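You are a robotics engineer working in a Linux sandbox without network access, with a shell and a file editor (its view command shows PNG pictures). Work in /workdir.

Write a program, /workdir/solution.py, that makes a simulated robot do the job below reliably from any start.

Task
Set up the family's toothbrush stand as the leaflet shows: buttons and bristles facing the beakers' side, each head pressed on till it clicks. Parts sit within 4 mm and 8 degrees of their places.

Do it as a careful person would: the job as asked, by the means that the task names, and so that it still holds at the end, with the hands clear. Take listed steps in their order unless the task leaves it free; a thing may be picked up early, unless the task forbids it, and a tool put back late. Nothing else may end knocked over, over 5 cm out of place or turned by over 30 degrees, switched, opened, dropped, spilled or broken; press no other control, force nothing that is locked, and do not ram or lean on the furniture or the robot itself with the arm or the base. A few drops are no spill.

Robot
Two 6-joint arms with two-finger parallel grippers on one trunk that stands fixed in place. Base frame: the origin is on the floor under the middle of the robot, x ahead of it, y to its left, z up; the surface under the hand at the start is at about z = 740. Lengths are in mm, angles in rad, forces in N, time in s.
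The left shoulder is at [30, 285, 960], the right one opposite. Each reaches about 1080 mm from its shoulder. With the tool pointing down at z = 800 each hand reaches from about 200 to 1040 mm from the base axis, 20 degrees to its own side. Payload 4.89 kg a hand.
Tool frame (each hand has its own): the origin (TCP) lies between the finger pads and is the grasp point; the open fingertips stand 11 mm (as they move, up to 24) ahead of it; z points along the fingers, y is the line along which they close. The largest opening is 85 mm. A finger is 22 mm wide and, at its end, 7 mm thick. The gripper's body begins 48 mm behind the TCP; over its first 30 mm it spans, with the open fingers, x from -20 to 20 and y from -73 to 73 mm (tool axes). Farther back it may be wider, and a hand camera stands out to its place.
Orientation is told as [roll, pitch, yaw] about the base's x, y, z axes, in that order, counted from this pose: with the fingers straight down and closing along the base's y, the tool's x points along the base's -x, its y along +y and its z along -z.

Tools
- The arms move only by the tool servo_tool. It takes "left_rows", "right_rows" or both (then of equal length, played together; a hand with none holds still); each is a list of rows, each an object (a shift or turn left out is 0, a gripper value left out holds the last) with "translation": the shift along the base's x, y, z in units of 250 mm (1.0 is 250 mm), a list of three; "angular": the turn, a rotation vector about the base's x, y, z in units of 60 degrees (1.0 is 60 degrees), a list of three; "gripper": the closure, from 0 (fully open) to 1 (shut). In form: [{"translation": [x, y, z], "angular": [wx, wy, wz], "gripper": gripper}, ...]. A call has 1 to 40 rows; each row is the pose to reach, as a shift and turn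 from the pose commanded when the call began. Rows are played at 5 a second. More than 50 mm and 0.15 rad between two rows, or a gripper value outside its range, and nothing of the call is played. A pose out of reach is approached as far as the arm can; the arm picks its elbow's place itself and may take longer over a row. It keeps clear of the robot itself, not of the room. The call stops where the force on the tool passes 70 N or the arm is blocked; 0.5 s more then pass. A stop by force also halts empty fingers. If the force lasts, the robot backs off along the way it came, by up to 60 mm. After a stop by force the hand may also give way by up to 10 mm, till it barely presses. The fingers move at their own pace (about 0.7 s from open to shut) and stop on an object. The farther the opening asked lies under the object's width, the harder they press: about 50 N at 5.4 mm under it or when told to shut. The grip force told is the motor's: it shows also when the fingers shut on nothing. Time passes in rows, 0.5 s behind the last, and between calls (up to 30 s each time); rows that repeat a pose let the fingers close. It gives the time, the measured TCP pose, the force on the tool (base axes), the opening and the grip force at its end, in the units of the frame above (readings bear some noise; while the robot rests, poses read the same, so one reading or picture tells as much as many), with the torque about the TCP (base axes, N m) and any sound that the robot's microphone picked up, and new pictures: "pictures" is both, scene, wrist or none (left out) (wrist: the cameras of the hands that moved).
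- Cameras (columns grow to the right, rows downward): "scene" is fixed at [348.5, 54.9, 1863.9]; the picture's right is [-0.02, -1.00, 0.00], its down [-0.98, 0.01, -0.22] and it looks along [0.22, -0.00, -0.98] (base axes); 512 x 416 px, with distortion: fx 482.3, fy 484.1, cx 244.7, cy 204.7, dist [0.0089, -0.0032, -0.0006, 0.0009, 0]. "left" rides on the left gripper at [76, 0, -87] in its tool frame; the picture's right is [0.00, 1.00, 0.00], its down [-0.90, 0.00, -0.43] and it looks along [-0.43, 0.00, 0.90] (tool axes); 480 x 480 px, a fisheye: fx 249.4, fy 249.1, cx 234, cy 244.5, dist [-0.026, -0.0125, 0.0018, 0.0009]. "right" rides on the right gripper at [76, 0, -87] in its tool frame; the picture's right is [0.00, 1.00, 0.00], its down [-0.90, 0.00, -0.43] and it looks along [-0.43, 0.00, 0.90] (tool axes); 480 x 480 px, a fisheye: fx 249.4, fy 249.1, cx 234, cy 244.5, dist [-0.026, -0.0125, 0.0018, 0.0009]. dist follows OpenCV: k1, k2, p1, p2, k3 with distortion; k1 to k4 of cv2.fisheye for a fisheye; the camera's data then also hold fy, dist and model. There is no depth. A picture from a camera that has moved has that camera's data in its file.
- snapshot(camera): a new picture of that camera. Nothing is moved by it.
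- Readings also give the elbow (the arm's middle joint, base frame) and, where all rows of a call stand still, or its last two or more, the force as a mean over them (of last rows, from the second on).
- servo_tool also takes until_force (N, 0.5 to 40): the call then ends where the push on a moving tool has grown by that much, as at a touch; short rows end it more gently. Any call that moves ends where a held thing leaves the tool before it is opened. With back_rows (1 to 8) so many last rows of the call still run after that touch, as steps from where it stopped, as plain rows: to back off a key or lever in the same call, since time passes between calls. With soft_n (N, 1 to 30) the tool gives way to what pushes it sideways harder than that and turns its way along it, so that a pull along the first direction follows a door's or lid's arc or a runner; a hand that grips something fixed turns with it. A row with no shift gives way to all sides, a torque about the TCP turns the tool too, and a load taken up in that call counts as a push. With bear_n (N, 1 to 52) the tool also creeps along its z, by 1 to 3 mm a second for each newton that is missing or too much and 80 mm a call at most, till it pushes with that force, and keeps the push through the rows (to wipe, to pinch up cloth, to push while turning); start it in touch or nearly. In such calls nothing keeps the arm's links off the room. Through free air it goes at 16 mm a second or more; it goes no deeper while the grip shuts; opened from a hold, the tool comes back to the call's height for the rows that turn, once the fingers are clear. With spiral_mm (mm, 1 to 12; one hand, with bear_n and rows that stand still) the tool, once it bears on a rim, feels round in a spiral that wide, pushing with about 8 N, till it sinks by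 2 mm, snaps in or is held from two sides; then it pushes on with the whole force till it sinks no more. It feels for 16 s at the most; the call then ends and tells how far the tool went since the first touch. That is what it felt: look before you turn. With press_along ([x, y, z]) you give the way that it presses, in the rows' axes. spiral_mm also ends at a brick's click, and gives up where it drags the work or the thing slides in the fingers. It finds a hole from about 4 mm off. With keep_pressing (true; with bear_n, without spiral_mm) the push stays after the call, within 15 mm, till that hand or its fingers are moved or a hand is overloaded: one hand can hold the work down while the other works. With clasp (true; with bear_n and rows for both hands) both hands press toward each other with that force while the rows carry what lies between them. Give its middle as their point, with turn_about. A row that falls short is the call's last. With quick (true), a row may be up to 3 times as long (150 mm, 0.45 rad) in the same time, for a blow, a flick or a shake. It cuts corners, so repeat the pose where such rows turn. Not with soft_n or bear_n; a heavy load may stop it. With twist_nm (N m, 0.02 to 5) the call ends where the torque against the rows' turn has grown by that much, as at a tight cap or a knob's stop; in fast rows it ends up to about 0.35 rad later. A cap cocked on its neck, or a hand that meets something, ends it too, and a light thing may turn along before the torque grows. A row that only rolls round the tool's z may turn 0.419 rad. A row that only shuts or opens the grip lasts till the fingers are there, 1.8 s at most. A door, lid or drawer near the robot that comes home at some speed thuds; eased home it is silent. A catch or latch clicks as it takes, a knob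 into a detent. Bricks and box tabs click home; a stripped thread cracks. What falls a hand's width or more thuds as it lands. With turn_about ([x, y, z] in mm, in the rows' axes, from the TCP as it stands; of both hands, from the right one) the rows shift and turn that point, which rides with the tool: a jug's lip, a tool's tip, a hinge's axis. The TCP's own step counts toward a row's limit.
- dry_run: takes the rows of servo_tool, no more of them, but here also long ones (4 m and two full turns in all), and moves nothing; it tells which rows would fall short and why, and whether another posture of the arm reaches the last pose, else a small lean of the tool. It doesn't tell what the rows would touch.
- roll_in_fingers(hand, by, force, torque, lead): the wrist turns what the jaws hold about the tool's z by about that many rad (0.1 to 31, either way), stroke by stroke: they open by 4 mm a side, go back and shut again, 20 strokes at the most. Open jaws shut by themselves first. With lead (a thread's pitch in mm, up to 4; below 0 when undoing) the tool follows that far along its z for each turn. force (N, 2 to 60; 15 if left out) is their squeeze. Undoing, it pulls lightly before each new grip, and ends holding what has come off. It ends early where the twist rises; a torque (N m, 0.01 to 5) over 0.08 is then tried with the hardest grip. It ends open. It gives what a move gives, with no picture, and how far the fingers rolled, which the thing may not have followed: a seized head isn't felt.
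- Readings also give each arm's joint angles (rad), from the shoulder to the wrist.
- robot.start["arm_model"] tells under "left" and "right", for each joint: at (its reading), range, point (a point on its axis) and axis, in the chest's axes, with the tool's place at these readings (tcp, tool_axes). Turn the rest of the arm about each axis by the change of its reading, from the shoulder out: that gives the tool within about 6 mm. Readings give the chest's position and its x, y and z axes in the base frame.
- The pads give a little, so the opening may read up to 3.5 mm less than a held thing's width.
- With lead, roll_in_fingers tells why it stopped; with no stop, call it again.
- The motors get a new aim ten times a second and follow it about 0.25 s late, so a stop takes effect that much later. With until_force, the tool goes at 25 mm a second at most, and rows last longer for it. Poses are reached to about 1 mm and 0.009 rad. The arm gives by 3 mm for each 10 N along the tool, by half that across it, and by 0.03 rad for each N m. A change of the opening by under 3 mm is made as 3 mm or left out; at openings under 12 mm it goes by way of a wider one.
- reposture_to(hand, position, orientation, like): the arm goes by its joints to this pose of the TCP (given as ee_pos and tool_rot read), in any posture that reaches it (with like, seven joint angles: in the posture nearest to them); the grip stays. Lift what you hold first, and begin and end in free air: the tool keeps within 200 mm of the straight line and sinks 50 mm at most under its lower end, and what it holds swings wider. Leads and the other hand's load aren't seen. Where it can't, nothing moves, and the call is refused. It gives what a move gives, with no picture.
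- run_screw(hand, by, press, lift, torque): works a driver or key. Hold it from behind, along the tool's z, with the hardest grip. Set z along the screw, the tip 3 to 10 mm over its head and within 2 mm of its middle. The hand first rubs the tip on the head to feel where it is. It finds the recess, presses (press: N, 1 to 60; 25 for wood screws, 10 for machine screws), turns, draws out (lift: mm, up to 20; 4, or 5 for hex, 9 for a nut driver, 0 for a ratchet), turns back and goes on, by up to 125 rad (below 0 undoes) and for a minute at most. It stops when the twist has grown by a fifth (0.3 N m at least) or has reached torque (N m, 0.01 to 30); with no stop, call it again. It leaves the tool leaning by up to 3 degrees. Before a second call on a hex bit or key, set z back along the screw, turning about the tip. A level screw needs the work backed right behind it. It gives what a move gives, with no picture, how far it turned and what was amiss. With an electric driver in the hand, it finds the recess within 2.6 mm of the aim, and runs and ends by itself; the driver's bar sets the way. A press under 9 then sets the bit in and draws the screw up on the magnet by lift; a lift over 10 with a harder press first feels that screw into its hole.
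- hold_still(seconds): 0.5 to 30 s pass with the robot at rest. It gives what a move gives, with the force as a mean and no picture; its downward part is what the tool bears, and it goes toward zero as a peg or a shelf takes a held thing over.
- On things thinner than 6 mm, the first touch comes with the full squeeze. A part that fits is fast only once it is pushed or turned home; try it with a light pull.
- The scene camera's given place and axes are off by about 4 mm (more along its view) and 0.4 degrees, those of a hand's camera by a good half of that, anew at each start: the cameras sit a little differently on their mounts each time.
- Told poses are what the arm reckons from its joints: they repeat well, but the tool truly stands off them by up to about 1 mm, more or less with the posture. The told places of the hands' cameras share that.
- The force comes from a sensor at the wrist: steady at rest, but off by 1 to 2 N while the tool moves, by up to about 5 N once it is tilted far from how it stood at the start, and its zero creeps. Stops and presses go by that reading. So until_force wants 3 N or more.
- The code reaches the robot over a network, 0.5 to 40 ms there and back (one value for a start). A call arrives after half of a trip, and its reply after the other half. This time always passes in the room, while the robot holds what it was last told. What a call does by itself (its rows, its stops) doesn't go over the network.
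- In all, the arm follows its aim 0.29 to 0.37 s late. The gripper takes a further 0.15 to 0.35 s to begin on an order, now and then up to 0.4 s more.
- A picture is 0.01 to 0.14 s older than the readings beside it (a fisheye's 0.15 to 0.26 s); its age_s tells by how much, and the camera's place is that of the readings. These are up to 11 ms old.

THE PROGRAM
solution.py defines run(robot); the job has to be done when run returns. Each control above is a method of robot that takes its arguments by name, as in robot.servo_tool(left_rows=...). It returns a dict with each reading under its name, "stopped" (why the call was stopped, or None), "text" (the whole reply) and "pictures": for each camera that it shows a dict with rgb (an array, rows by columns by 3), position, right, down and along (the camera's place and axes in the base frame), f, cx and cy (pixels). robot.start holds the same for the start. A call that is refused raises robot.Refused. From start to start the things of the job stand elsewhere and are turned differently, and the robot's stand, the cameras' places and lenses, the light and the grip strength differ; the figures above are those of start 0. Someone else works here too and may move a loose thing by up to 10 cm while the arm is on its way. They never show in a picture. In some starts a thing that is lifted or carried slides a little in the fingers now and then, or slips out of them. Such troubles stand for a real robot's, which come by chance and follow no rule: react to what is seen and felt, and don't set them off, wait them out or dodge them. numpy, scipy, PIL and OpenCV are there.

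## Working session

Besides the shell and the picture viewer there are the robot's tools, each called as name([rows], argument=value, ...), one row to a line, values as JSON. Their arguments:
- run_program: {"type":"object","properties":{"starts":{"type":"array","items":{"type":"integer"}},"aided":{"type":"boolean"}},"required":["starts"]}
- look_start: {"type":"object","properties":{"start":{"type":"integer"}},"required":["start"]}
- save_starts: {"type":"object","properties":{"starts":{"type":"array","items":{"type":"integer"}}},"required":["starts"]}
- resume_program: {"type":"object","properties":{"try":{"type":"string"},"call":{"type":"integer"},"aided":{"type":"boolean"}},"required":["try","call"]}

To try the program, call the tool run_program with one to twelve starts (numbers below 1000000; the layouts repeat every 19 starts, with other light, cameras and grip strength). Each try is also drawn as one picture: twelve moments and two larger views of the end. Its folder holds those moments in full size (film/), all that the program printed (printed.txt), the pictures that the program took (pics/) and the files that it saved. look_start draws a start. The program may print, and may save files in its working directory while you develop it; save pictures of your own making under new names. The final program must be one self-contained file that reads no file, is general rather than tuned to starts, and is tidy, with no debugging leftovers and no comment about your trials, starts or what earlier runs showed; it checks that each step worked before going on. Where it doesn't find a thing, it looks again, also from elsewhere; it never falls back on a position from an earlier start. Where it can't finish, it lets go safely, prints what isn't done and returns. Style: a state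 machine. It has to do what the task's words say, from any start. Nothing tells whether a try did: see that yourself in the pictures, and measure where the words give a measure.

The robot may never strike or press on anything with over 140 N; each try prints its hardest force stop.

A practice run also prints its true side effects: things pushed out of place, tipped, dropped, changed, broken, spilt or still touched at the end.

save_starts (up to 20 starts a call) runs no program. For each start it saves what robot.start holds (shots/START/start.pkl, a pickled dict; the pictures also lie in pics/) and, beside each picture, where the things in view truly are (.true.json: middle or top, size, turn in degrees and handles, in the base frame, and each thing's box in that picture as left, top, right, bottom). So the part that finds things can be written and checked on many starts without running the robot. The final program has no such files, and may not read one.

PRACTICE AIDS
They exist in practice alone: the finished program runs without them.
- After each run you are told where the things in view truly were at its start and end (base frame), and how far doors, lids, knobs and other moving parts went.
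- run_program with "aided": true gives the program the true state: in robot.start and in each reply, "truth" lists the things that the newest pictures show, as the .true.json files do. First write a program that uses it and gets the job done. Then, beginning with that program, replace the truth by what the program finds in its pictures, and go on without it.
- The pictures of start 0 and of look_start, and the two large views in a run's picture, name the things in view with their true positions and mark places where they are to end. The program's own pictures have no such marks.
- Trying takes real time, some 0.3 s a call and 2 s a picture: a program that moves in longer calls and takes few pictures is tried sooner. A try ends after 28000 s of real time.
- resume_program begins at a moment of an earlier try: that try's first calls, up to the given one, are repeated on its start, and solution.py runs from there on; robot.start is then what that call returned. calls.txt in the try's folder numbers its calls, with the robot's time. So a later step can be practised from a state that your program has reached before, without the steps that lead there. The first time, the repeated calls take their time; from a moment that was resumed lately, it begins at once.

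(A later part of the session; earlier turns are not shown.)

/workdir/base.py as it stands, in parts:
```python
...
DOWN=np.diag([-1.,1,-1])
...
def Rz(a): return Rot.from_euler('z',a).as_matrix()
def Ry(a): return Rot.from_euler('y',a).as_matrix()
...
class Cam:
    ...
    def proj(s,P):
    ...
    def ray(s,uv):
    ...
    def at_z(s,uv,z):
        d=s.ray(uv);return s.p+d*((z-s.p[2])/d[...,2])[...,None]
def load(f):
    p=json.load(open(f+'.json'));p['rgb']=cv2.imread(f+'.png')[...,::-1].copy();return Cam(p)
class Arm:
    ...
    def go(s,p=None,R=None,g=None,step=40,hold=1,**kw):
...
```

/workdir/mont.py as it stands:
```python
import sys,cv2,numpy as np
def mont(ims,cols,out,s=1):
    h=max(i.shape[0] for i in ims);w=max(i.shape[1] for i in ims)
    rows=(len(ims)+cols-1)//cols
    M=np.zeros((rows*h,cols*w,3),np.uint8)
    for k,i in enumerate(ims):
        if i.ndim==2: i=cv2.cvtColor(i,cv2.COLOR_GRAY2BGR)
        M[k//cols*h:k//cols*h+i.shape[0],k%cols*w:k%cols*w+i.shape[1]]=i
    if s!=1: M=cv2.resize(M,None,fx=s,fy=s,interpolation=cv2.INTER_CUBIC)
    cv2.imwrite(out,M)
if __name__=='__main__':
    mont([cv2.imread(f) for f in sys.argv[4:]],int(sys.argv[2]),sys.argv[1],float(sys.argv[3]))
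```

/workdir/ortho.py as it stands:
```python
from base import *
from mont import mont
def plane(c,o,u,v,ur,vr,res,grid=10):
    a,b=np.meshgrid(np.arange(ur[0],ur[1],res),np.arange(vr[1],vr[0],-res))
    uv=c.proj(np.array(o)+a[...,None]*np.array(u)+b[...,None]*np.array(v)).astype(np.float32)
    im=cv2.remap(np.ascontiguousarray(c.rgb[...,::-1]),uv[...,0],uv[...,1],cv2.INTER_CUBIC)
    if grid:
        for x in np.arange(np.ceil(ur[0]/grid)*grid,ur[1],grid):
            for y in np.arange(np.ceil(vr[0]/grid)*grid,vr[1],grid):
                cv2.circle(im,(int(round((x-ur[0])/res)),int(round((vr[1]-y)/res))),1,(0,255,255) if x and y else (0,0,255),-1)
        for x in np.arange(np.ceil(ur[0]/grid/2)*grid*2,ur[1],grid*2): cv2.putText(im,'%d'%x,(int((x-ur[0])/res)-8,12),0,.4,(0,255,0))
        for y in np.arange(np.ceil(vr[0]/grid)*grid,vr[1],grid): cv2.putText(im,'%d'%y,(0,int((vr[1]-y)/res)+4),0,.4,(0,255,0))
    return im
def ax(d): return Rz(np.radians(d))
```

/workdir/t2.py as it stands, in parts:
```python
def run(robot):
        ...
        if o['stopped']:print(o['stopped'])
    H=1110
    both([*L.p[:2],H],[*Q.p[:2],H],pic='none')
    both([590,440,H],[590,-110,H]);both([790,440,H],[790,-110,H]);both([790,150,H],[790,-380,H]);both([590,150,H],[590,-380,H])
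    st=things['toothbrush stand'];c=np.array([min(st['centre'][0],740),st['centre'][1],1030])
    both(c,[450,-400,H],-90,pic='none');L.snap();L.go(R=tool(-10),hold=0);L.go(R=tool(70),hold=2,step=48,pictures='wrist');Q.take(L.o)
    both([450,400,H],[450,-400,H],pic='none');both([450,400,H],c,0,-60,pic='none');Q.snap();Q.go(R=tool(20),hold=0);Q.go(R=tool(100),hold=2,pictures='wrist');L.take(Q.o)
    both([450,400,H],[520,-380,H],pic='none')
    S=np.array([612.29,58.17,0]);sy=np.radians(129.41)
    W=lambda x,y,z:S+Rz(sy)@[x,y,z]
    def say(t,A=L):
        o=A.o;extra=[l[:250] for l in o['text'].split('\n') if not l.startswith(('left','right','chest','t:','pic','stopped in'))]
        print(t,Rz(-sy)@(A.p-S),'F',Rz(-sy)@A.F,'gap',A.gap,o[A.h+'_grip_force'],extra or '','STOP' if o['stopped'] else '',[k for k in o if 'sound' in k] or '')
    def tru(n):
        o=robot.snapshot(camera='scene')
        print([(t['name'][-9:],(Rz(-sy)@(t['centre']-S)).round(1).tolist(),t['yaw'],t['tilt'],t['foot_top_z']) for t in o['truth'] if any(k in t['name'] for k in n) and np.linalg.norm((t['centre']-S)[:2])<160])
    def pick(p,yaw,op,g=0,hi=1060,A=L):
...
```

View /workdir/v/a.png

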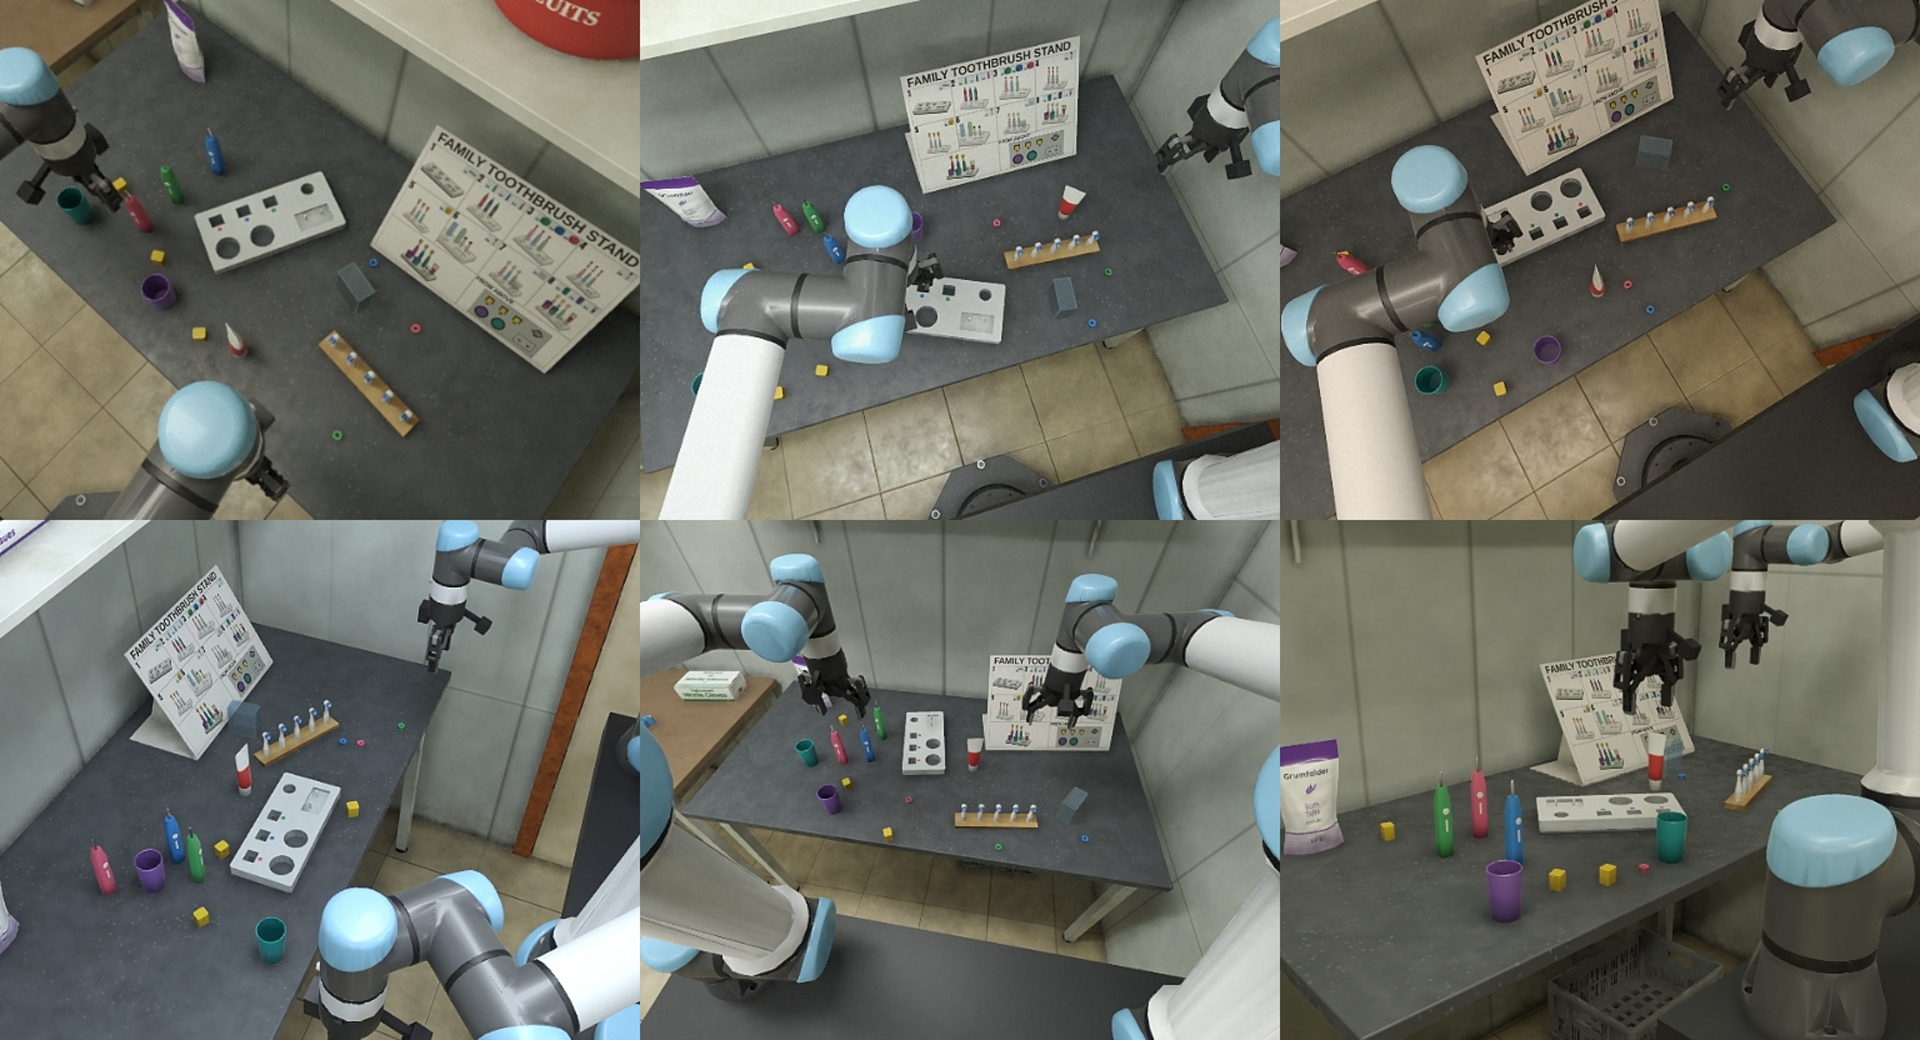

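```bash
cd /workdir && cat > sh.py <<'EOF'
from base import *
from ortho import plane
from mont import mont
np.set_printoptions(precision=1,suppress=True)
D={13:([(280,0),(640,203)],[(200,8),(420,143)]),9:([(0,57),(280,0)],[(40,172),(475,75)]),15:([(0,115),(147,0)],[(0,292),(128,193)]),5:([(0,40),(85,0)],[(0,222),(215,118)])}
A=[];b=[]
for s,(sh,tb) in D.items():
    c=load(f'shots/{s}/pics/000_scene');T=c.at_z(np.array(tb)/1.25,740);d=T[1]-T[0];d/=np.linalg.norm(d);n=np.array([d[1],-d[0],0]);n*=np.sign(n[0])
    print(s,'back edge',T,'dist',n@T[0])
    for r in c.ray(np.array(sh)/1.25):
        u0=(c.p-T[0])@n;k=(r@n)/r[2];A.append([1,-k]);b.append(u0-k*c.p[2]);print('  ',[round(u0+k*(z-c.p[2])) for z in (1300,1400,1500)])
print(np.linalg.lstsq(np.array(A),np.array(b),rcond=None)[0])
import glob
ims=[]
for s in (4,1,3,8):
    cs=[load(f[:-4]) for f in sorted(glob.glob(f'runs/010_start{s}/pics/00[2-6]*.png'))]
    st=[]
    for c in cs:
        a,bb=np.meshgrid(np.arange(1000,-900,-3.),np.arange(1300,200,-3.));uv=c.proj(np.stack([bb,a,a*0+740],-1)).astype(np.float32)
        im=cv2.remap(np.ascontiguousarray(c.rgb[...,::-1]),uv[...,0],uv[...,1],cv2.INTER_LINEAR).astype(float)
        im[(uv[...,1]>275)&~((abs(uv[...,0]-236)>110)&(uv[...,1]<300))|(np.hypot(uv[...,0]-234,uv[...,1]-244)>245)]=np.nan;st.append(im)
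    im=np.nan_to_num(np.nanmedian(st,0)).astype(np.uint8)
    for x in range(200,1301,100):
        for y in range(-900,1001,100):cv2.circle(im,((1000-y)//3,(1300-x)//3),1,(0,255,255) if y and x!=1000 else (0,0,255),-1)
    ims.append(im)
mont(ims,2,'v/a.png',1.4)
EOF
python sh.py 2>&1 | grep -v Warn
```

```text
  im=np.nan_to_num(np.nanmedian(st,0)).astype(np.uint8)
13 back edge [[1241.4  665.9  740. ]
 [1276.   -10.2  740. ]] dist 1273.802122552758
   [-314, -396, -479]
   [-307, -391, -474]
9 back edge [[1133.1  573.3  740. ]
 [1106.3 -648.5  740. ]] dist 1120.2735864927138
   [-200, -310, -420]
   [-197, -308, -418]
15 back edge [[1343.2  270.   740. ]
 [1272.7 -129.9  740. ]] dist 1275.970517284715
   [-251, -393, -536]
   [-179, -332, -486]
5 back edge [[1056.6  581.8  740. ]
 [1061.4   22.1  740. ]] dist 1061.5857949549245
   [-134, -246, -357]
   [-128, -241, -354]
[-368.9 1436.9]
```

View /workdir/v/a.png

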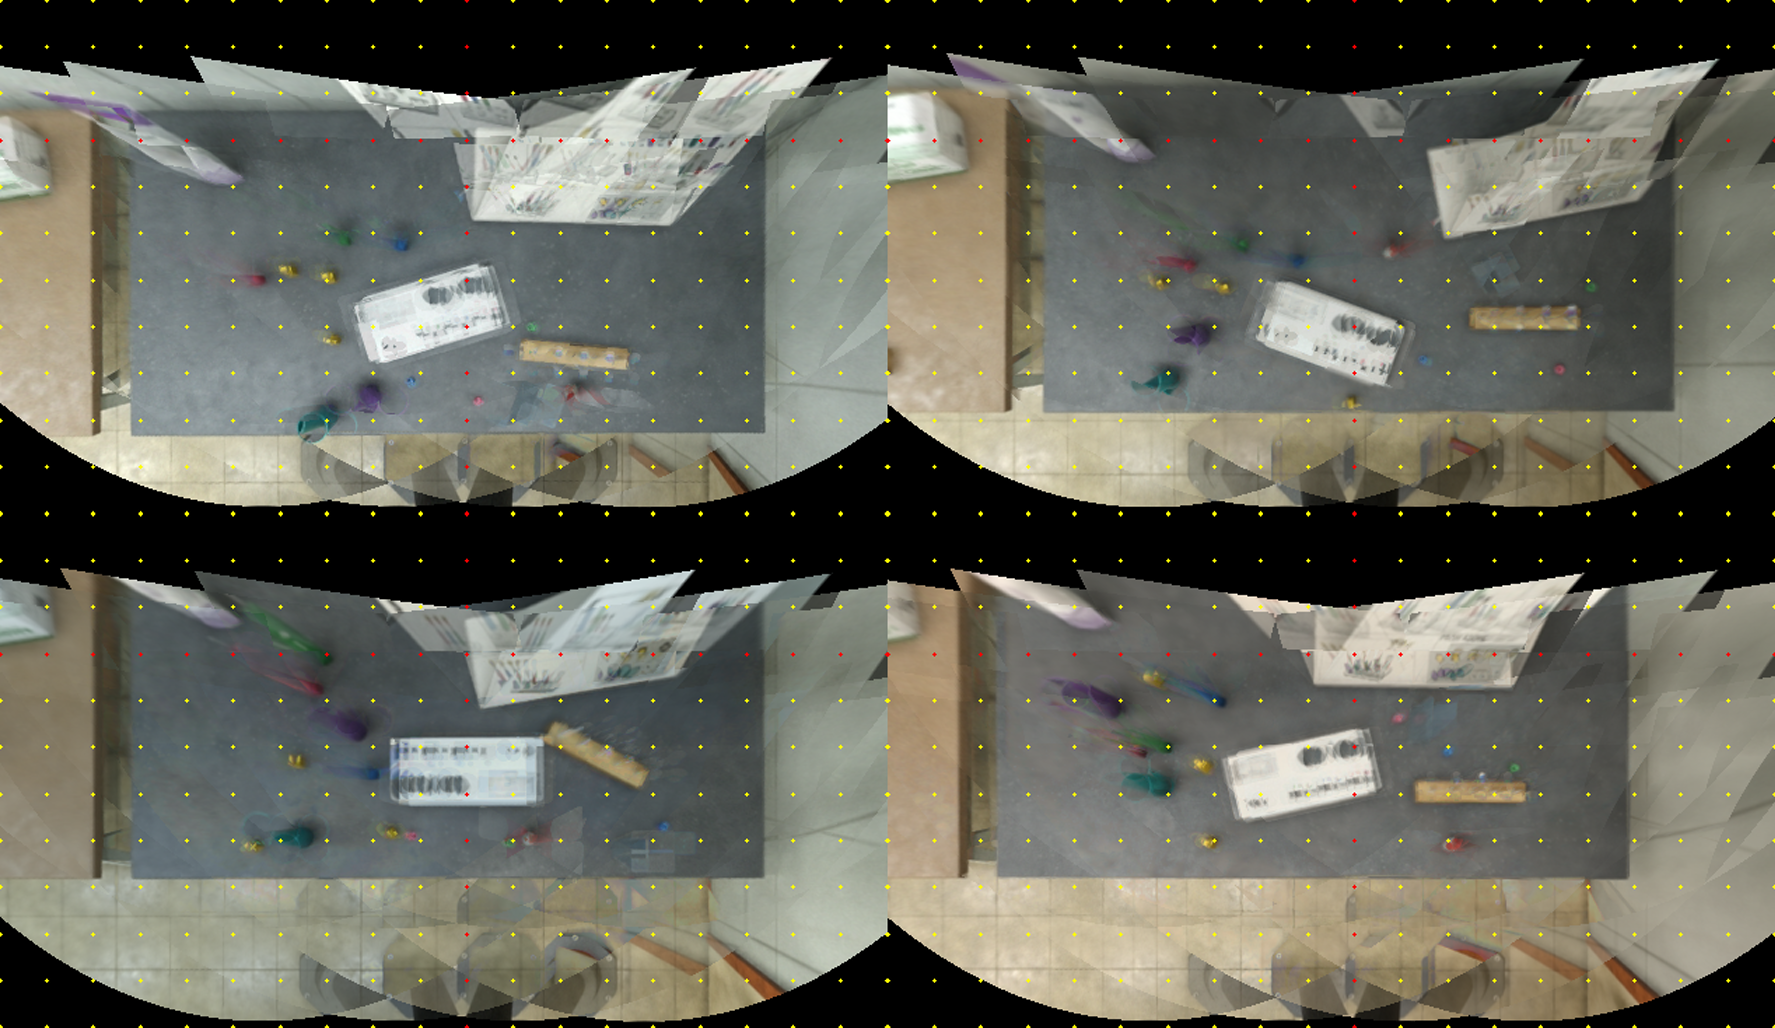

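```bash
cd /workdir && cat > sh.py <<'EOF'
from base import *
np.set_printoptions(precision=1,suppress=True)
D={13:([(280,0),(640,203)],[(0,197),(130,320)]),9:([(0,57),(280,0)],[(10,470),(585,302)]),15:([(0,115),(147,0)],[(300,480),(449,157)]),5:([(0,40),(85,0)],[(70,462),(552,222)])}
A=[];b=[]
for s,(sh,tb) in D.items():
    c=load(f'shots/{s}/pics/000_scene');T=c.at_z(np.array(tb)/1.25,740);x0=T[:,0].mean()
    print(s,'front edge',T)
    for r in c.ray(np.array(sh)/1.25):
        u0=c.p[0]-x0;k=r[0]/r[2];A.append([1,-k]);b.append(u0-k*c.p[2]);print('  ',[round(u0+k*(z-c.p[2])) for z in (1300,1350,1400,1450)])
print(np.linalg.lstsq(np.array(A),np.array(b),rcond=None)[0])
EOF
python sh.py; ls runs/003_start0/pics runs/004_start0/pics | grep png | tr '\n' ' '; python mont.py v/a.png 4 1 runs/010_start4/pics/003_left.png runs/010_start4/pics/003_right.png runs/010_start4/pics/005_left.png runs/010_start4/pics/005_right.png runs/010_start3/pics/002_left.png runs/010_start3/pics/003_right.png runs/010_start3/pics/005_left.png runs/010_start3/pics/005_right.png
```

```text
13 front edge [[560.4 608.  740. ]
 [555.7 182.8 740. ]]
   [398, 359, 319, 280]
   [430, 387, 345, 303]
9 front edge [[ 424.   700.8  740. ]
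 [ 415.6 -632.8  740. ]]
   [509, 454, 398, 343]
   [502, 447, 392, 338]
15 front edge [[ 549.6  409.5  740. ]
 [ 565.1 -604.9  740. ]]
   [538, 475, 412, 349]
   [539, 475, 412, 349]
5 front edge [[ 489.3  628.8  740. ]
 [ 426.2 -538.   740. ]]
   [468, 412, 356, 300]
   [475, 418, 362, 305]
[ 189.9 1571.5]
000_left.png 000_right.png 000_scene.png 003_right.png 006_right.png 008_right.png 010_right.png 013_right.png 015_right.png 017_right.png 000_left.png 000_right.png 000_scene.png 003_right.png 006_right.png 008_right.png 010_right.png 012_right.png 015_right.png 017_right.png 019_right.png 021_right.png 024_right.png 026_right.png 028_right.png 
```

View /workdir/v/a.png

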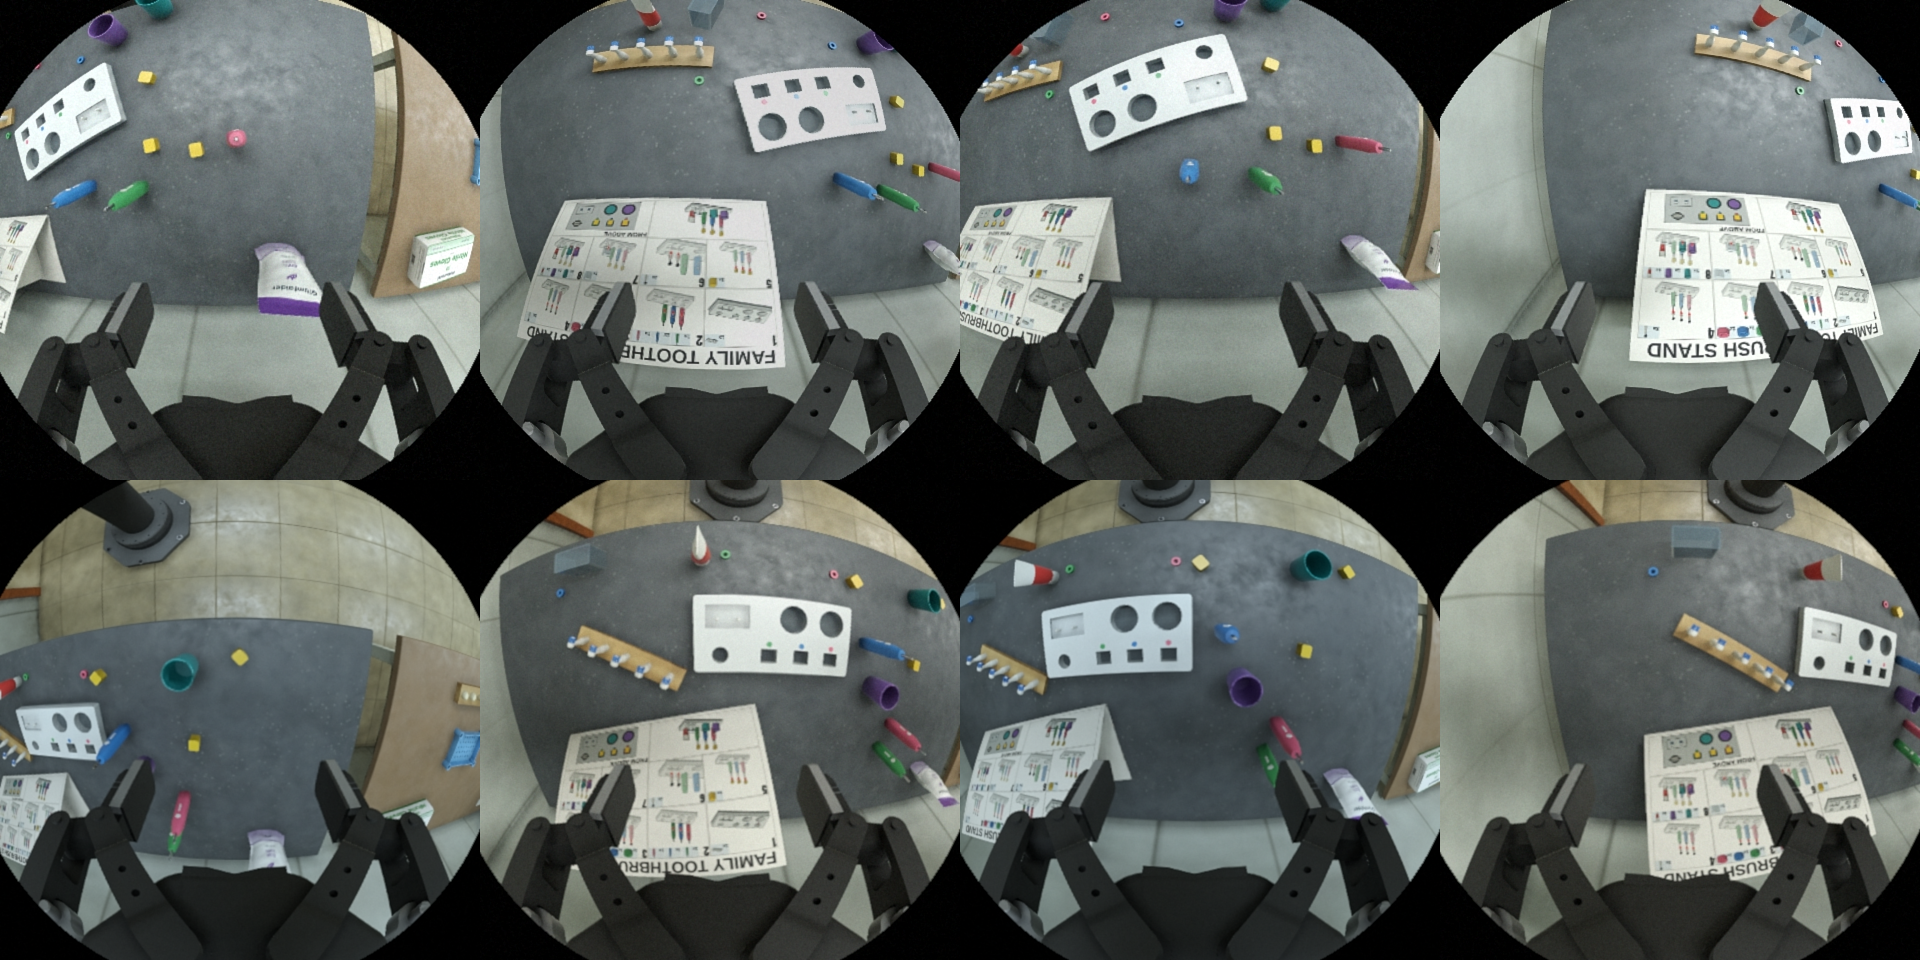

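```bash
cd /workdir && cat > h.py <<'EOF'
from base import *
from mont import mont
import glob
P='runs/009_start0/pics/'
fs=[P+'185_left',P+'190_left',P+'194_left',P+'196_left',P+'200_left',sorted(glob.glob('runs/010_start0/pics/*left.png'))[-1][:-4]]
mont([cv2.imread(f+'.png')[90:410,80:400] for f in fs],3,'v/a.png',2)
EOF
python h.py
```

```text
(no output)
```

View /workdir/v/a.png

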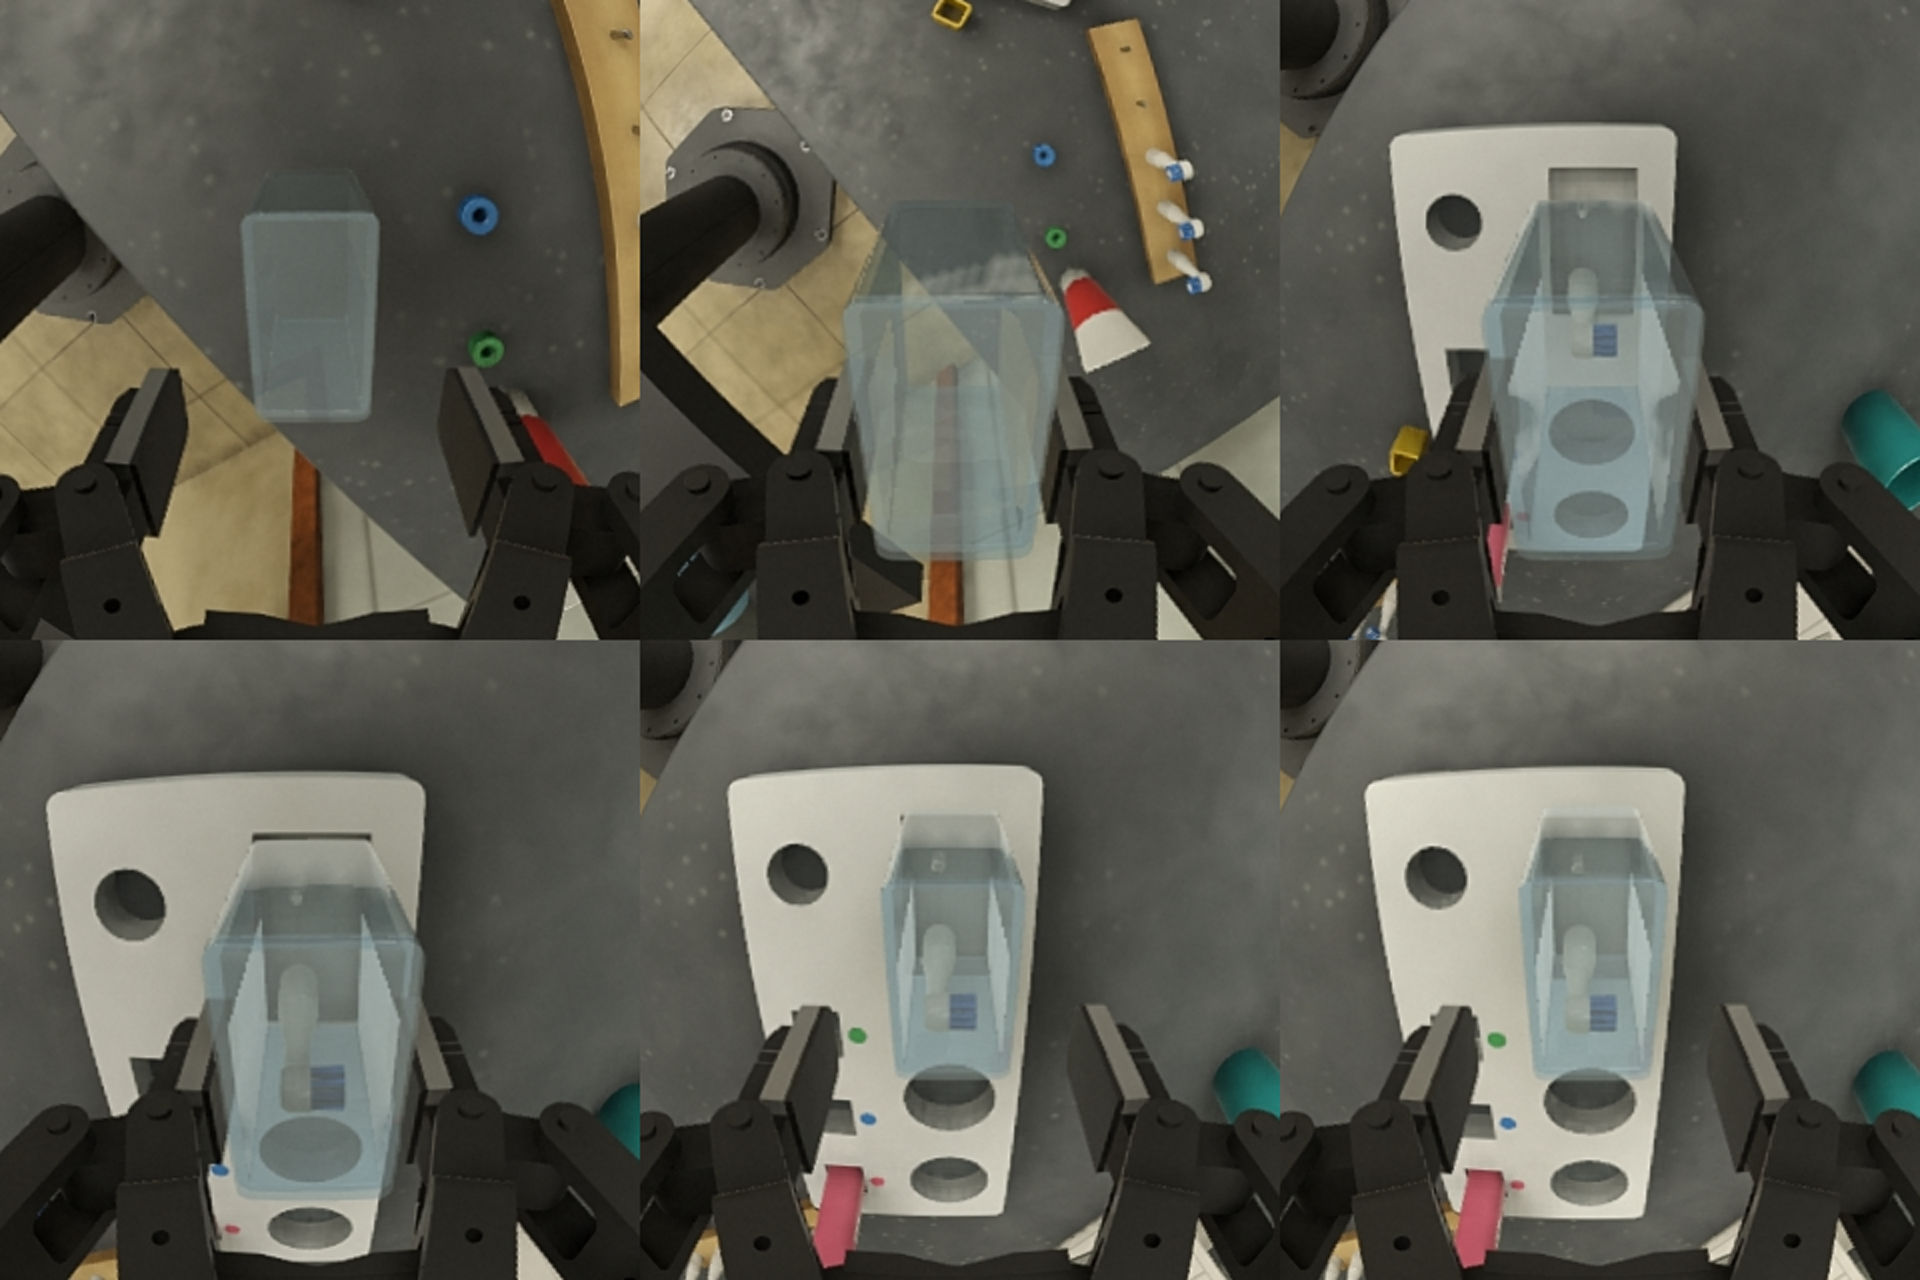

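```bash
cd /workdir && python - <<'EOF'
s=open('t2.py').read()
s=s[:s.index("    S=np.array([612.29")].replace('790','740')
s+='''    R=Ry(np.radians(-85))@Rz(np.radians(80))@DOWN
    Q.go([640,-150,1150],R,hold=2,pictures='wrist')
    Q.go([600,-150,1450],hold=2,pictures='wrist')
    Q.go([560,-150,1700],hold=2,pictures='wrist')
'''
open('t3.py','w').write(s)
EOF
cat base.py t3.py > solution.py
```

```text
(no output)
```

run_program(starts=[12,13,14,15,16,17,18], aided=true)

```text
start 12: the program ran to its end; ended at 45 s after 18 calls; force stops 0; side effects: none; picture: runs/011_start12/film.png
truly, at the start (base frame, mm): toothbrush stand middle [585.0, 10.0, 760.0], turned -98.0 degrees; pink toothbrush handle middle [725.0, 438.0, 819.0], turned -114.0 degrees; pink marker ring middle [745.0, -441.0, 744.0], turned 52.0 degrees; head cover middle [527.0, 410.0, 753.0], turned -163.0 degrees; blue toothbrush handle middle [722.0, 141.0, 819.0], turned -129.0 degrees; blue marker ring middle [831.0, -283.0, 744.0], turned 58.0 degrees; head cover middle [435.0, 355.0, 753.0], turned -38.0 degrees; green toothbrush handle middle [716.0, 377.0, 819.0], turned -121.0 degrees; green marker ring middle [718.0, -229.0, 744.0], turned 17.0 degrees; head cover middle [459.0, 140.0, 753.0], turned -57.0 degrees; purple rinsing beaker middle [629.0, 422.0, 780.0], turned 113.0 degrees; teal rinsing beaker middle [483.0, 236.0, 780.0], turned -101.0 degrees; clear hood middle [497.0, -420.0, 779.0], turned 141.0 degrees; red toothpaste tube middle [757.0, 81.0, 806.0], turned 164.0 degrees; brush head middle [598.0, -183.0, 788.0], turned -94.0 degrees; brush head middle [595.0, -229.0, 788.0], turned -94.0 degrees
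truly, at the end (base frame, mm): toothbrush stand middle [585.0, 10.0, 760.0], turned -98.0 degrees; pink toothbrush handle middle [725.0, 438.0, 819.0], turned -114.0 degrees; pink marker ring middle [745.0, -441.0, 744.0], turned 52.0 degrees; head cover middle [527.0, 410.0, 753.0], turned -163.0 degrees; blue toothbrush handle middle [722.0, 141.0, 819.0], turned -129.0 degrees; blue marker ring middle [831.0, -283.0, 744.0], turned 58.0 degrees; head cover middle [435.0, 355.0, 753.0], turned -38.0 degrees; green toothbrush handle middle [716.0, 377.0, 819.0], turned -121.0 degrees; green marker ring middle [718.0, -229.0, 744.0], turned 17.0 degrees; head cover middle [459.0, 140.0, 753.0], turned -57.0 degrees; purple rinsing beaker middle [629.0, 422.0, 780.0], turned 113.0 degrees; teal rinsing beaker middle [483.0, 236.0, 780.0], turned -101.0 degrees; clear hood middle [497.0, -420.0, 779.0], turned 141.0 degrees; red toothpaste tube middle [757.0, 81.0, 806.0], turned 164.0 degrees; brush head middle [598.0, -183.0, 788.0], turned -94.0 degrees; brush head middle [595.0, -229.0, 788.0], turned -94.0 degrees

start 13: the program ran to its end; ended at 45 s after 18 calls; force stops 0; side effects: none; picture: runs/011_start13/film.png
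truly, at the start (base frame, mm): toothbrush stand middle [893.0, 104.0, 760.0], turned -27.0 degrees; pink toothbrush handle middle [714.0, 299.0, 819.0], turned -68.0 degrees; pink marker ring middle [911.0, -267.0, 744.0], turned 165.0 degrees; head cover middle [682.0, 223.0, 753.0], turned -152.0 degrees; blue toothbrush handle middle [917.0, 280.0, 819.0], turned -74.0 degrees; blue marker ring middle [967.0, -117.0, 744.0], turned -57.0 degrees; head cover middle [623.0, 44.0, 753.0], turned 43.0 degrees; green toothbrush handle middle [806.0, 297.0, 819.0], turned -66.0 degrees; green marker ring middle [655.0, -279.0, 744.0], turned 150.0 degrees; head cover middle [744.0, 408.0, 753.0], turned 83.0 degrees; purple rinsing beaker middle [627.0, 152.0, 780.0], turned -5.0 degrees; teal rinsing beaker middle [645.0, 422.0, 780.0], turned -79.0 degrees; clear hood middle [887.0, -128.0, 779.0], turned 73.0 degrees; red toothpaste tube middle [651.0, -35.0, 806.0], turned -105.0 degrees; brush head middle [775.0, -169.0, 788.0], turned -97.0 degrees; brush head middle [769.0, -214.0, 788.0], turned -97.0 degrees
truly, at the end (base frame, mm): toothbrush stand middle [893.0, 104.0, 760.0], turned -27.0 degrees; pink toothbrush handle middle [714.0, 299.0, 819.0], turned -68.0 degrees; pink marker ring middle [911.0, -267.0, 744.0], turned 165.0 degrees; head cover middle [682.0, 223.0, 753.0], turned -152.0 degrees; blue toothbrush handle middle [917.0, 280.0, 819.0], turned -74.0 degrees; blue marker ring middle [967.0, -117.0, 744.0], turned -57.0 degrees; head cover middle [623.0, 44.0, 753.0], turned 43.0 degrees; green toothbrush handle middle [806.0, 297.0, 819.0], turned -66.0 degrees; green marker ring middle [655.0, -279.0, 744.0], turned 150.0 degrees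; head cover middle [744.0, 408.0, 753.0], turned 83.0 degrees; purple rinsing beaker middle [627.0, 152.0, 780.0], turned -5.0 degrees; teal rinsing beaker middle [645.0, 422.0, 780.0], turned -79.0 degrees; clear hood middle [887.0, -128.0, 779.0], turned 73.0 degrees; red toothpaste tube middle [651.0, -35.0, 806.0], turned -105.0 degrees; brush head middle [775.0, -169.0, 788.0], turned -97.0 degrees; brush head middle [769.0, -214.0, 788.0], turned -97.0 degrees

start 14: the program ran to its end; ended at 44 s after 18 calls; force stops 0; side effects: none; picture: runs/011_start14/film.png
truly, at the start (base frame, mm): toothbrush stand middle [711.0, 79.0, 760.0], turned 53.0 degrees; pink toothbrush handle middle [819.0, 321.0, 819.0], turned -113.0 degrees; pink marker ring middle [501.0, 203.0, 744.0], turned -119.0 degrees; head cover middle [513.0, 280.0, 753.0], turned -170.0 degrees; blue toothbrush handle middle [666.0, 357.0, 819.0], turned -81.0 degrees; blue marker ring middle [785.0, -240.0, 744.0], turned -17.0 degrees; head cover middle [554.0, 354.0, 753.0], turned -156.0 degrees; green toothbrush handle middle [789.0, 419.0, 819.0], turned -94.0 degrees; green marker ring middle [488.0, -205.0, 744.0], turned 28.0 degrees; head cover middle [932.0, 456.0, 753.0], turned -102.0 degrees; purple rinsing beaker middle [536.0, 474.0, 780.0], turned 112.0 degrees; teal rinsing beaker middle [502.0, 131.0, 780.0], turned -29.0 degrees; clear hood middle [834.0, -247.0, 779.0], turned -84.0 degrees; red toothpaste tube middle [775.0, -134.0, 806.0], turned 7.0 degrees; brush head middle [576.0, -180.0, 788.0], turned -71.0 degrees; brush head middle [591.0, -224.0, 788.0], turned -71.0 degrees
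truly, at the end (base frame, mm): toothbrush stand middle [711.0, 79.0, 760.0], turned 53.0 degrees; pink toothbrush handle middle [819.0, 321.0, 819.0], turned -113.0 degrees; pink marker ring middle [501.0, 203.0, 744.0], turned -119.0 degrees; head cover middle [513.0, 280.0, 753.0], turned -170.0 degrees; blue toothbrush handle middle [666.0, 357.0, 819.0], turned -81.0 degrees; blue marker ring middle [785.0, -240.0, 744.0], turned -17.0 degrees; head cover middle [554.0, 354.0, 753.0], turned -156.0 degrees; green toothbrush handle middle [789.0, 419.0, 819.0], turned -94.0 degrees; green marker ring middle [488.0, -205.0, 744.0], turned 28.0 degrees; head cover middle [932.0, 456.0, 753.0], turned -102.0 degrees; purple rinsing beaker middle [536.0, 474.0, 780.0], turned 112.0 degrees; teal rinsing beaker middle [502.0, 131.0, 780.0], turned -29.0 degrees; clear hood middle [834.0, -247.0, 779.0], turned -84.0 degrees; red toothpaste tube middle [775.0, -134.0, 806.0], turned 7.0 degrees; brush head middle [576.0, -180.0, 788.0], turned -71.0 degrees; brush head middle [591.0, -224.0, 788.0], turned -71.0 degrees

start 15: the program ran to its end; ended at 44 s after 18 calls; force stops 0; side effects: none; picture: runs/011_start15/film.png
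truly, at the start (base frame, mm): toothbrush stand middle [737.0, 63.0, 760.0], turned -88.0 degrees; pink toothbrush handle middle [1007.0, 341.0, 819.0], turned -94.0 degrees; pink marker ring middle [694.0, -264.0, 744.0], turned 37.0 degrees; head cover middle [632.0, -48.0, 753.0], turned -55.0 degrees; blue toothbrush handle middle [919.0, 219.0, 819.0], turned -122.0 degrees; blue marker ring middle [736.0, -252.0, 744.0], turned 45.0 degrees; head cover middle [799.0, 330.0, 753.0], turned 151.0 degrees; green toothbrush handle middle [855.0, 243.0, 819.0], turned -76.0 degrees; green marker ring middle [624.0, -363.0, 744.0], turned 21.0 degrees; head cover middle [841.0, 167.0, 753.0], turned -22.0 degrees; purple rinsing beaker middle [931.0, 292.0, 780.0], turned -170.0 degrees; teal rinsing beaker middle [643.0, 340.0, 780.0], turned -45.0 degrees; clear hood middle [974.0, -196.0, 779.0], turned -175.0 degrees; red toothpaste tube middle [879.0, -11.0, 806.0], turned -95.0 degrees; brush head middle [879.0, -128.0, 788.0], turned -118.0 degrees; brush head middle [858.0, -169.0, 788.0], turned -118.0 degrees
truly, at the end (base frame, mm): toothbrush stand middle [737.0, 63.0, 760.0], turned -88.0 degrees; pink toothbrush handle middle [1007.0, 341.0, 819.0], turned -94.0 degrees; pink marker ring middle [694.0, -264.0, 744.0], turned 37.0 degrees; head cover middle [632.0, -48.0, 753.0], turned -55.0 degrees; blue toothbrush handle middle [919.0, 219.0, 819.0], turned -122.0 degrees; blue marker ring middle [736.0, -252.0, 744.0], turned 45.0 degrees; head cover middle [799.0, 330.0, 753.0], turned 151.0 degrees; green toothbrush handle middle [855.0, 243.0, 819.0], turned -76.0 degrees; head cover middle [841.0, 167.0, 753.0], turned -22.0 degrees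; purple rinsing beaker middle [931.0, 292.0, 780.0], turned -170.0 degrees; teal rinsing beaker middle [643.0, 340.0, 780.0], turned -45.0 degrees; clear hood middle [974.0, -196.0, 779.0], turned -175.0 degrees; red toothpaste tube middle [879.0, -11.0, 806.0], turned -95.0 degrees; brush head middle [879.0, -128.0, 788.0], turned -118.0 degrees; brush head middle [858.0, -169.0, 788.0], turned -118.0 degrees; brush head middle [837.0, -209.0, 788.0], turned -118.0 degrees

start 16: the program ran to its end; ended at 45 s after 18 calls; force stops 0; side effects: none; picture: runs/011_start16/film.png
truly, at the start (base frame, mm): toothbrush stand middle [650.0, 36.0, 760.0], turned 99.0 degrees; pink toothbrush handle middle [819.0, 442.0, 819.0], turned -98.0 degrees; pink marker ring middle [670.0, -151.0, 744.0], turned -114.0 degrees; head cover middle [665.0, 403.0, 753.0], turned 72.0 degrees; blue toothbrush handle middle [766.0, 225.0, 819.0], turned -132.0 degrees; blue marker ring middle [770.0, -271.0, 744.0], turned -15.0 degrees; head cover middle [914.0, 251.0, 753.0], turned 125.0 degrees; green toothbrush handle middle [965.0, 242.0, 819.0], turned -109.0 degrees; green marker ring middle [786.0, 13.0, 744.0], turned -171.0 degrees; head cover middle [603.0, 286.0, 753.0], turned -7.0 degrees; purple rinsing beaker middle [738.0, 360.0, 780.0], turned 146.0 degrees; teal rinsing beaker middle [934.0, 393.0, 780.0], turned -14.0 degrees; clear hood middle [880.0, -188.0, 779.0], turned -178.0 degrees; red toothpaste tube middle [809.0, -38.0, 806.0], turned 104.0 degrees; brush head middle [715.0, -225.0, 788.0], turned -89.0 degrees; brush head middle [715.0, -271.0, 788.0], turned -89.0 degrees
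truly, at the end (base frame, mm): toothbrush stand middle [650.0, 36.0, 760.0], turned 99.0 degrees; pink toothbrush handle middle [819.0, 442.0, 819.0], turned -98.0 degrees; pink marker ring middle [670.0, -151.0, 744.0], turned -114.0 degrees; head cover middle [665.0, 403.0, 753.0], turned 72.0 degrees; blue toothbrush handle middle [766.0, 225.0, 819.0], turned -132.0 degrees; blue marker ring middle [770.0, -271.0, 744.0], turned -15.0 degrees; head cover middle [914.0, 251.0, 753.0], turned 125.0 degrees; green toothbrush handle middle [965.0, 242.0, 819.0], turned -109.0 degrees; green marker ring middle [786.0, 13.0, 744.0], turned -171.0 degrees; head cover middle [603.0, 286.0, 753.0], turned -7.0 degrees; purple rinsing beaker middle [738.0, 360.0, 780.0], turned 146.0 degrees; teal rinsing beaker middle [934.0, 393.0, 780.0], turned -14.0 degrees; clear hood middle [880.0, -188.0, 779.0], turned -178.0 degrees; red toothpaste tube middle [809.0, -38.0, 806.0], turned 104.0 degrees; brush head middle [715.0, -225.0, 788.0], turned -89.0 degrees; brush head middle [715.0, -271.0, 788.0], turned -89.0 degrees

start 17: the program ran to its end; ended at 45 s after 18 calls; force stops 0; side effects: none; picture: runs/011_start17/film.png
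truly, at the start (base frame, mm): toothbrush stand middle [600.0, 33.0, 760.0], turned -179.0 degrees; pink toothbrush handle middle [722.0, 416.0, 819.0], turned -91.0 degrees; pink marker ring middle [713.0, -66.0, 744.0], turned 83.0 degrees; head cover middle [586.0, 187.0, 753.0], turned -140.0 degrees; blue toothbrush handle middle [679.0, 160.0, 819.0], turned -72.0 degrees; blue marker ring middle [770.0, -292.0, 744.0], turned -49.0 degrees; head cover middle [588.0, 353.0, 753.0], turned 69.0 degrees; green toothbrush handle middle [600.0, 282.0, 819.0], turned -50.0 degrees; green marker ring middle [780.0, -87.0, 744.0], turned 124.0 degrees; head cover middle [515.0, 362.0, 753.0], turned -143.0 degrees; purple rinsing beaker middle [646.0, 466.0, 780.0], turned -126.0 degrees; teal rinsing beaker middle [467.0, 244.0, 780.0], turned -166.0 degrees; clear hood middle [574.0, -128.0, 779.0], turned 122.0 degrees; red toothpaste tube middle [756.0, 173.0, 806.0], turned -91.0 degrees; brush head middle [490.0, -90.0, 788.0], turned -112.0 degrees; brush head middle [473.0, -133.0, 788.0], turned -112.0 degrees
truly, at the end (base frame, mm): toothbrush stand middle [600.0, 33.0, 760.0], turned -179.0 degrees; pink toothbrush handle middle [722.0, 416.0, 819.0], turned -91.0 degrees; pink marker ring middle [713.0, -66.0, 744.0], turned 83.0 degrees; head cover middle [586.0, 187.0, 753.0], turned -140.0 degrees; blue toothbrush handle middle [679.0, 160.0, 819.0], turned -72.0 degrees; blue marker ring middle [770.0, -292.0, 744.0], turned -49.0 degrees; head cover middle [588.0, 353.0, 753.0], turned 69.0 degrees; green toothbrush handle middle [600.0, 282.0, 819.0], turned -50.0 degrees; green marker ring middle [780.0, -87.0, 744.0], turned 124.0 degrees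; head cover middle [515.0, 362.0, 753.0], turned -143.0 degrees; purple rinsing beaker middle [646.0, 466.0, 780.0], turned -126.0 degrees; teal rinsing beaker middle [467.0, 244.0, 780.0], turned -166.0 degrees; clear hood middle [574.0, -128.0, 779.0], turned 122.0 degrees; red toothpaste tube middle [756.0, 173.0, 806.0], turned -91.0 degrees; brush head middle [490.0, -90.0, 788.0], turned -112.0 degrees; brush head middle [473.0, -133.0, 788.0], turned -112.0 degrees

start 18: the program ran to its end; ended at 45 s after 18 calls; force stops 0; side effects: none; picture: runs/011_start18/film.png
truly, at the start (base frame, mm): toothbrush stand middle [663.0, 134.0, 760.0], turned -77.0 degrees; pink toothbrush handle middle [907.0, 480.0, 819.0], turned -53.0 degrees; pink marker ring middle [531.0, 151.0, 744.0], turned 15.0 degrees; head cover middle [883.0, 160.0, 753.0], turned 85.0 degrees; blue toothbrush handle middle [746.0, 340.0, 819.0], turned -115.0 degrees; blue marker ring middle [738.0, -322.0, 744.0], turned -40.0 degrees; head cover middle [835.0, 419.0, 753.0], turned -158.0 degrees; green toothbrush handle middle [664.0, 444.0, 819.0], turned -98.0 degrees; green marker ring middle [862.0, 10.0, 744.0], turned -63.0 degrees; head cover middle [723.0, 439.0, 753.0], turned 143.0 degrees; purple rinsing beaker middle [868.0, 321.0, 780.0], turned 108.0 degrees; teal rinsing beaker middle [580.0, 345.0, 780.0], turned 147.0 degrees; clear hood middle [645.0, -365.0, 779.0], turned -118.0 degrees; red toothpaste tube middle [578.0, -140.0, 806.0], turned -13.0 degrees; brush head middle [667.0, -110.0, 788.0], turned -55.0 degrees; brush head middle [694.0, -147.0, 788.0], turned -55.0 degrees
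truly, at the end (base frame, mm): toothbrush stand middle [663.0, 134.0, 760.0], turned -77.0 degrees; pink toothbrush handle middle [907.0, 480.0, 819.0], turned -53.0 degrees; pink marker ring middle [531.0, 151.0, 744.0], turned 15.0 degrees; head cover middle [883.0, 160.0, 753.0], turned 85.0 degrees; blue toothbrush handle middle [746.0, 340.0, 819.0], turned -115.0 degrees; blue marker ring middle [738.0, -322.0, 744.0], turned -40.0 degrees; head cover middle [835.0, 419.0, 753.0], turned -158.0 degrees; green toothbrush handle middle [664.0, 444.0, 819.0], turned -98.0 degrees; green marker ring middle [862.0, 10.0, 744.0], turned -63.0 degrees; head cover middle [723.0, 439.0, 753.0], turned 143.0 degrees; purple rinsing beaker middle [868.0, 321.0, 780.0], turned 108.0 degrees; teal rinsing beaker middle [580.0, 345.0, 780.0], turned 147.0 degrees; clear hood middle [645.0, -365.0, 779.0], turned -118.0 degrees; red toothpaste tube middle [578.0, -140.0, 806.0], turned -13.0 degrees; brush head middle [667.0, -110.0, 788.0], turned -55.0 degrees; brush head middle [694.0, -147.0, 788.0], turned -55.0 degrees
```

```bash
cd /workdir && python mont.py v/a.png 3 1.25 $(ls runs/011_start17/pics/*right.png | tail -3) $(ls runs/011_start13/pics/*right.png | tail -3); ls runs/011_start17/pics/*right.png | tail -3
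```

```text
runs/011_start17/pics/021_right.png
runs/011_start17/pics/023_right.png
runs/011_start17/pics/024_right.png
```

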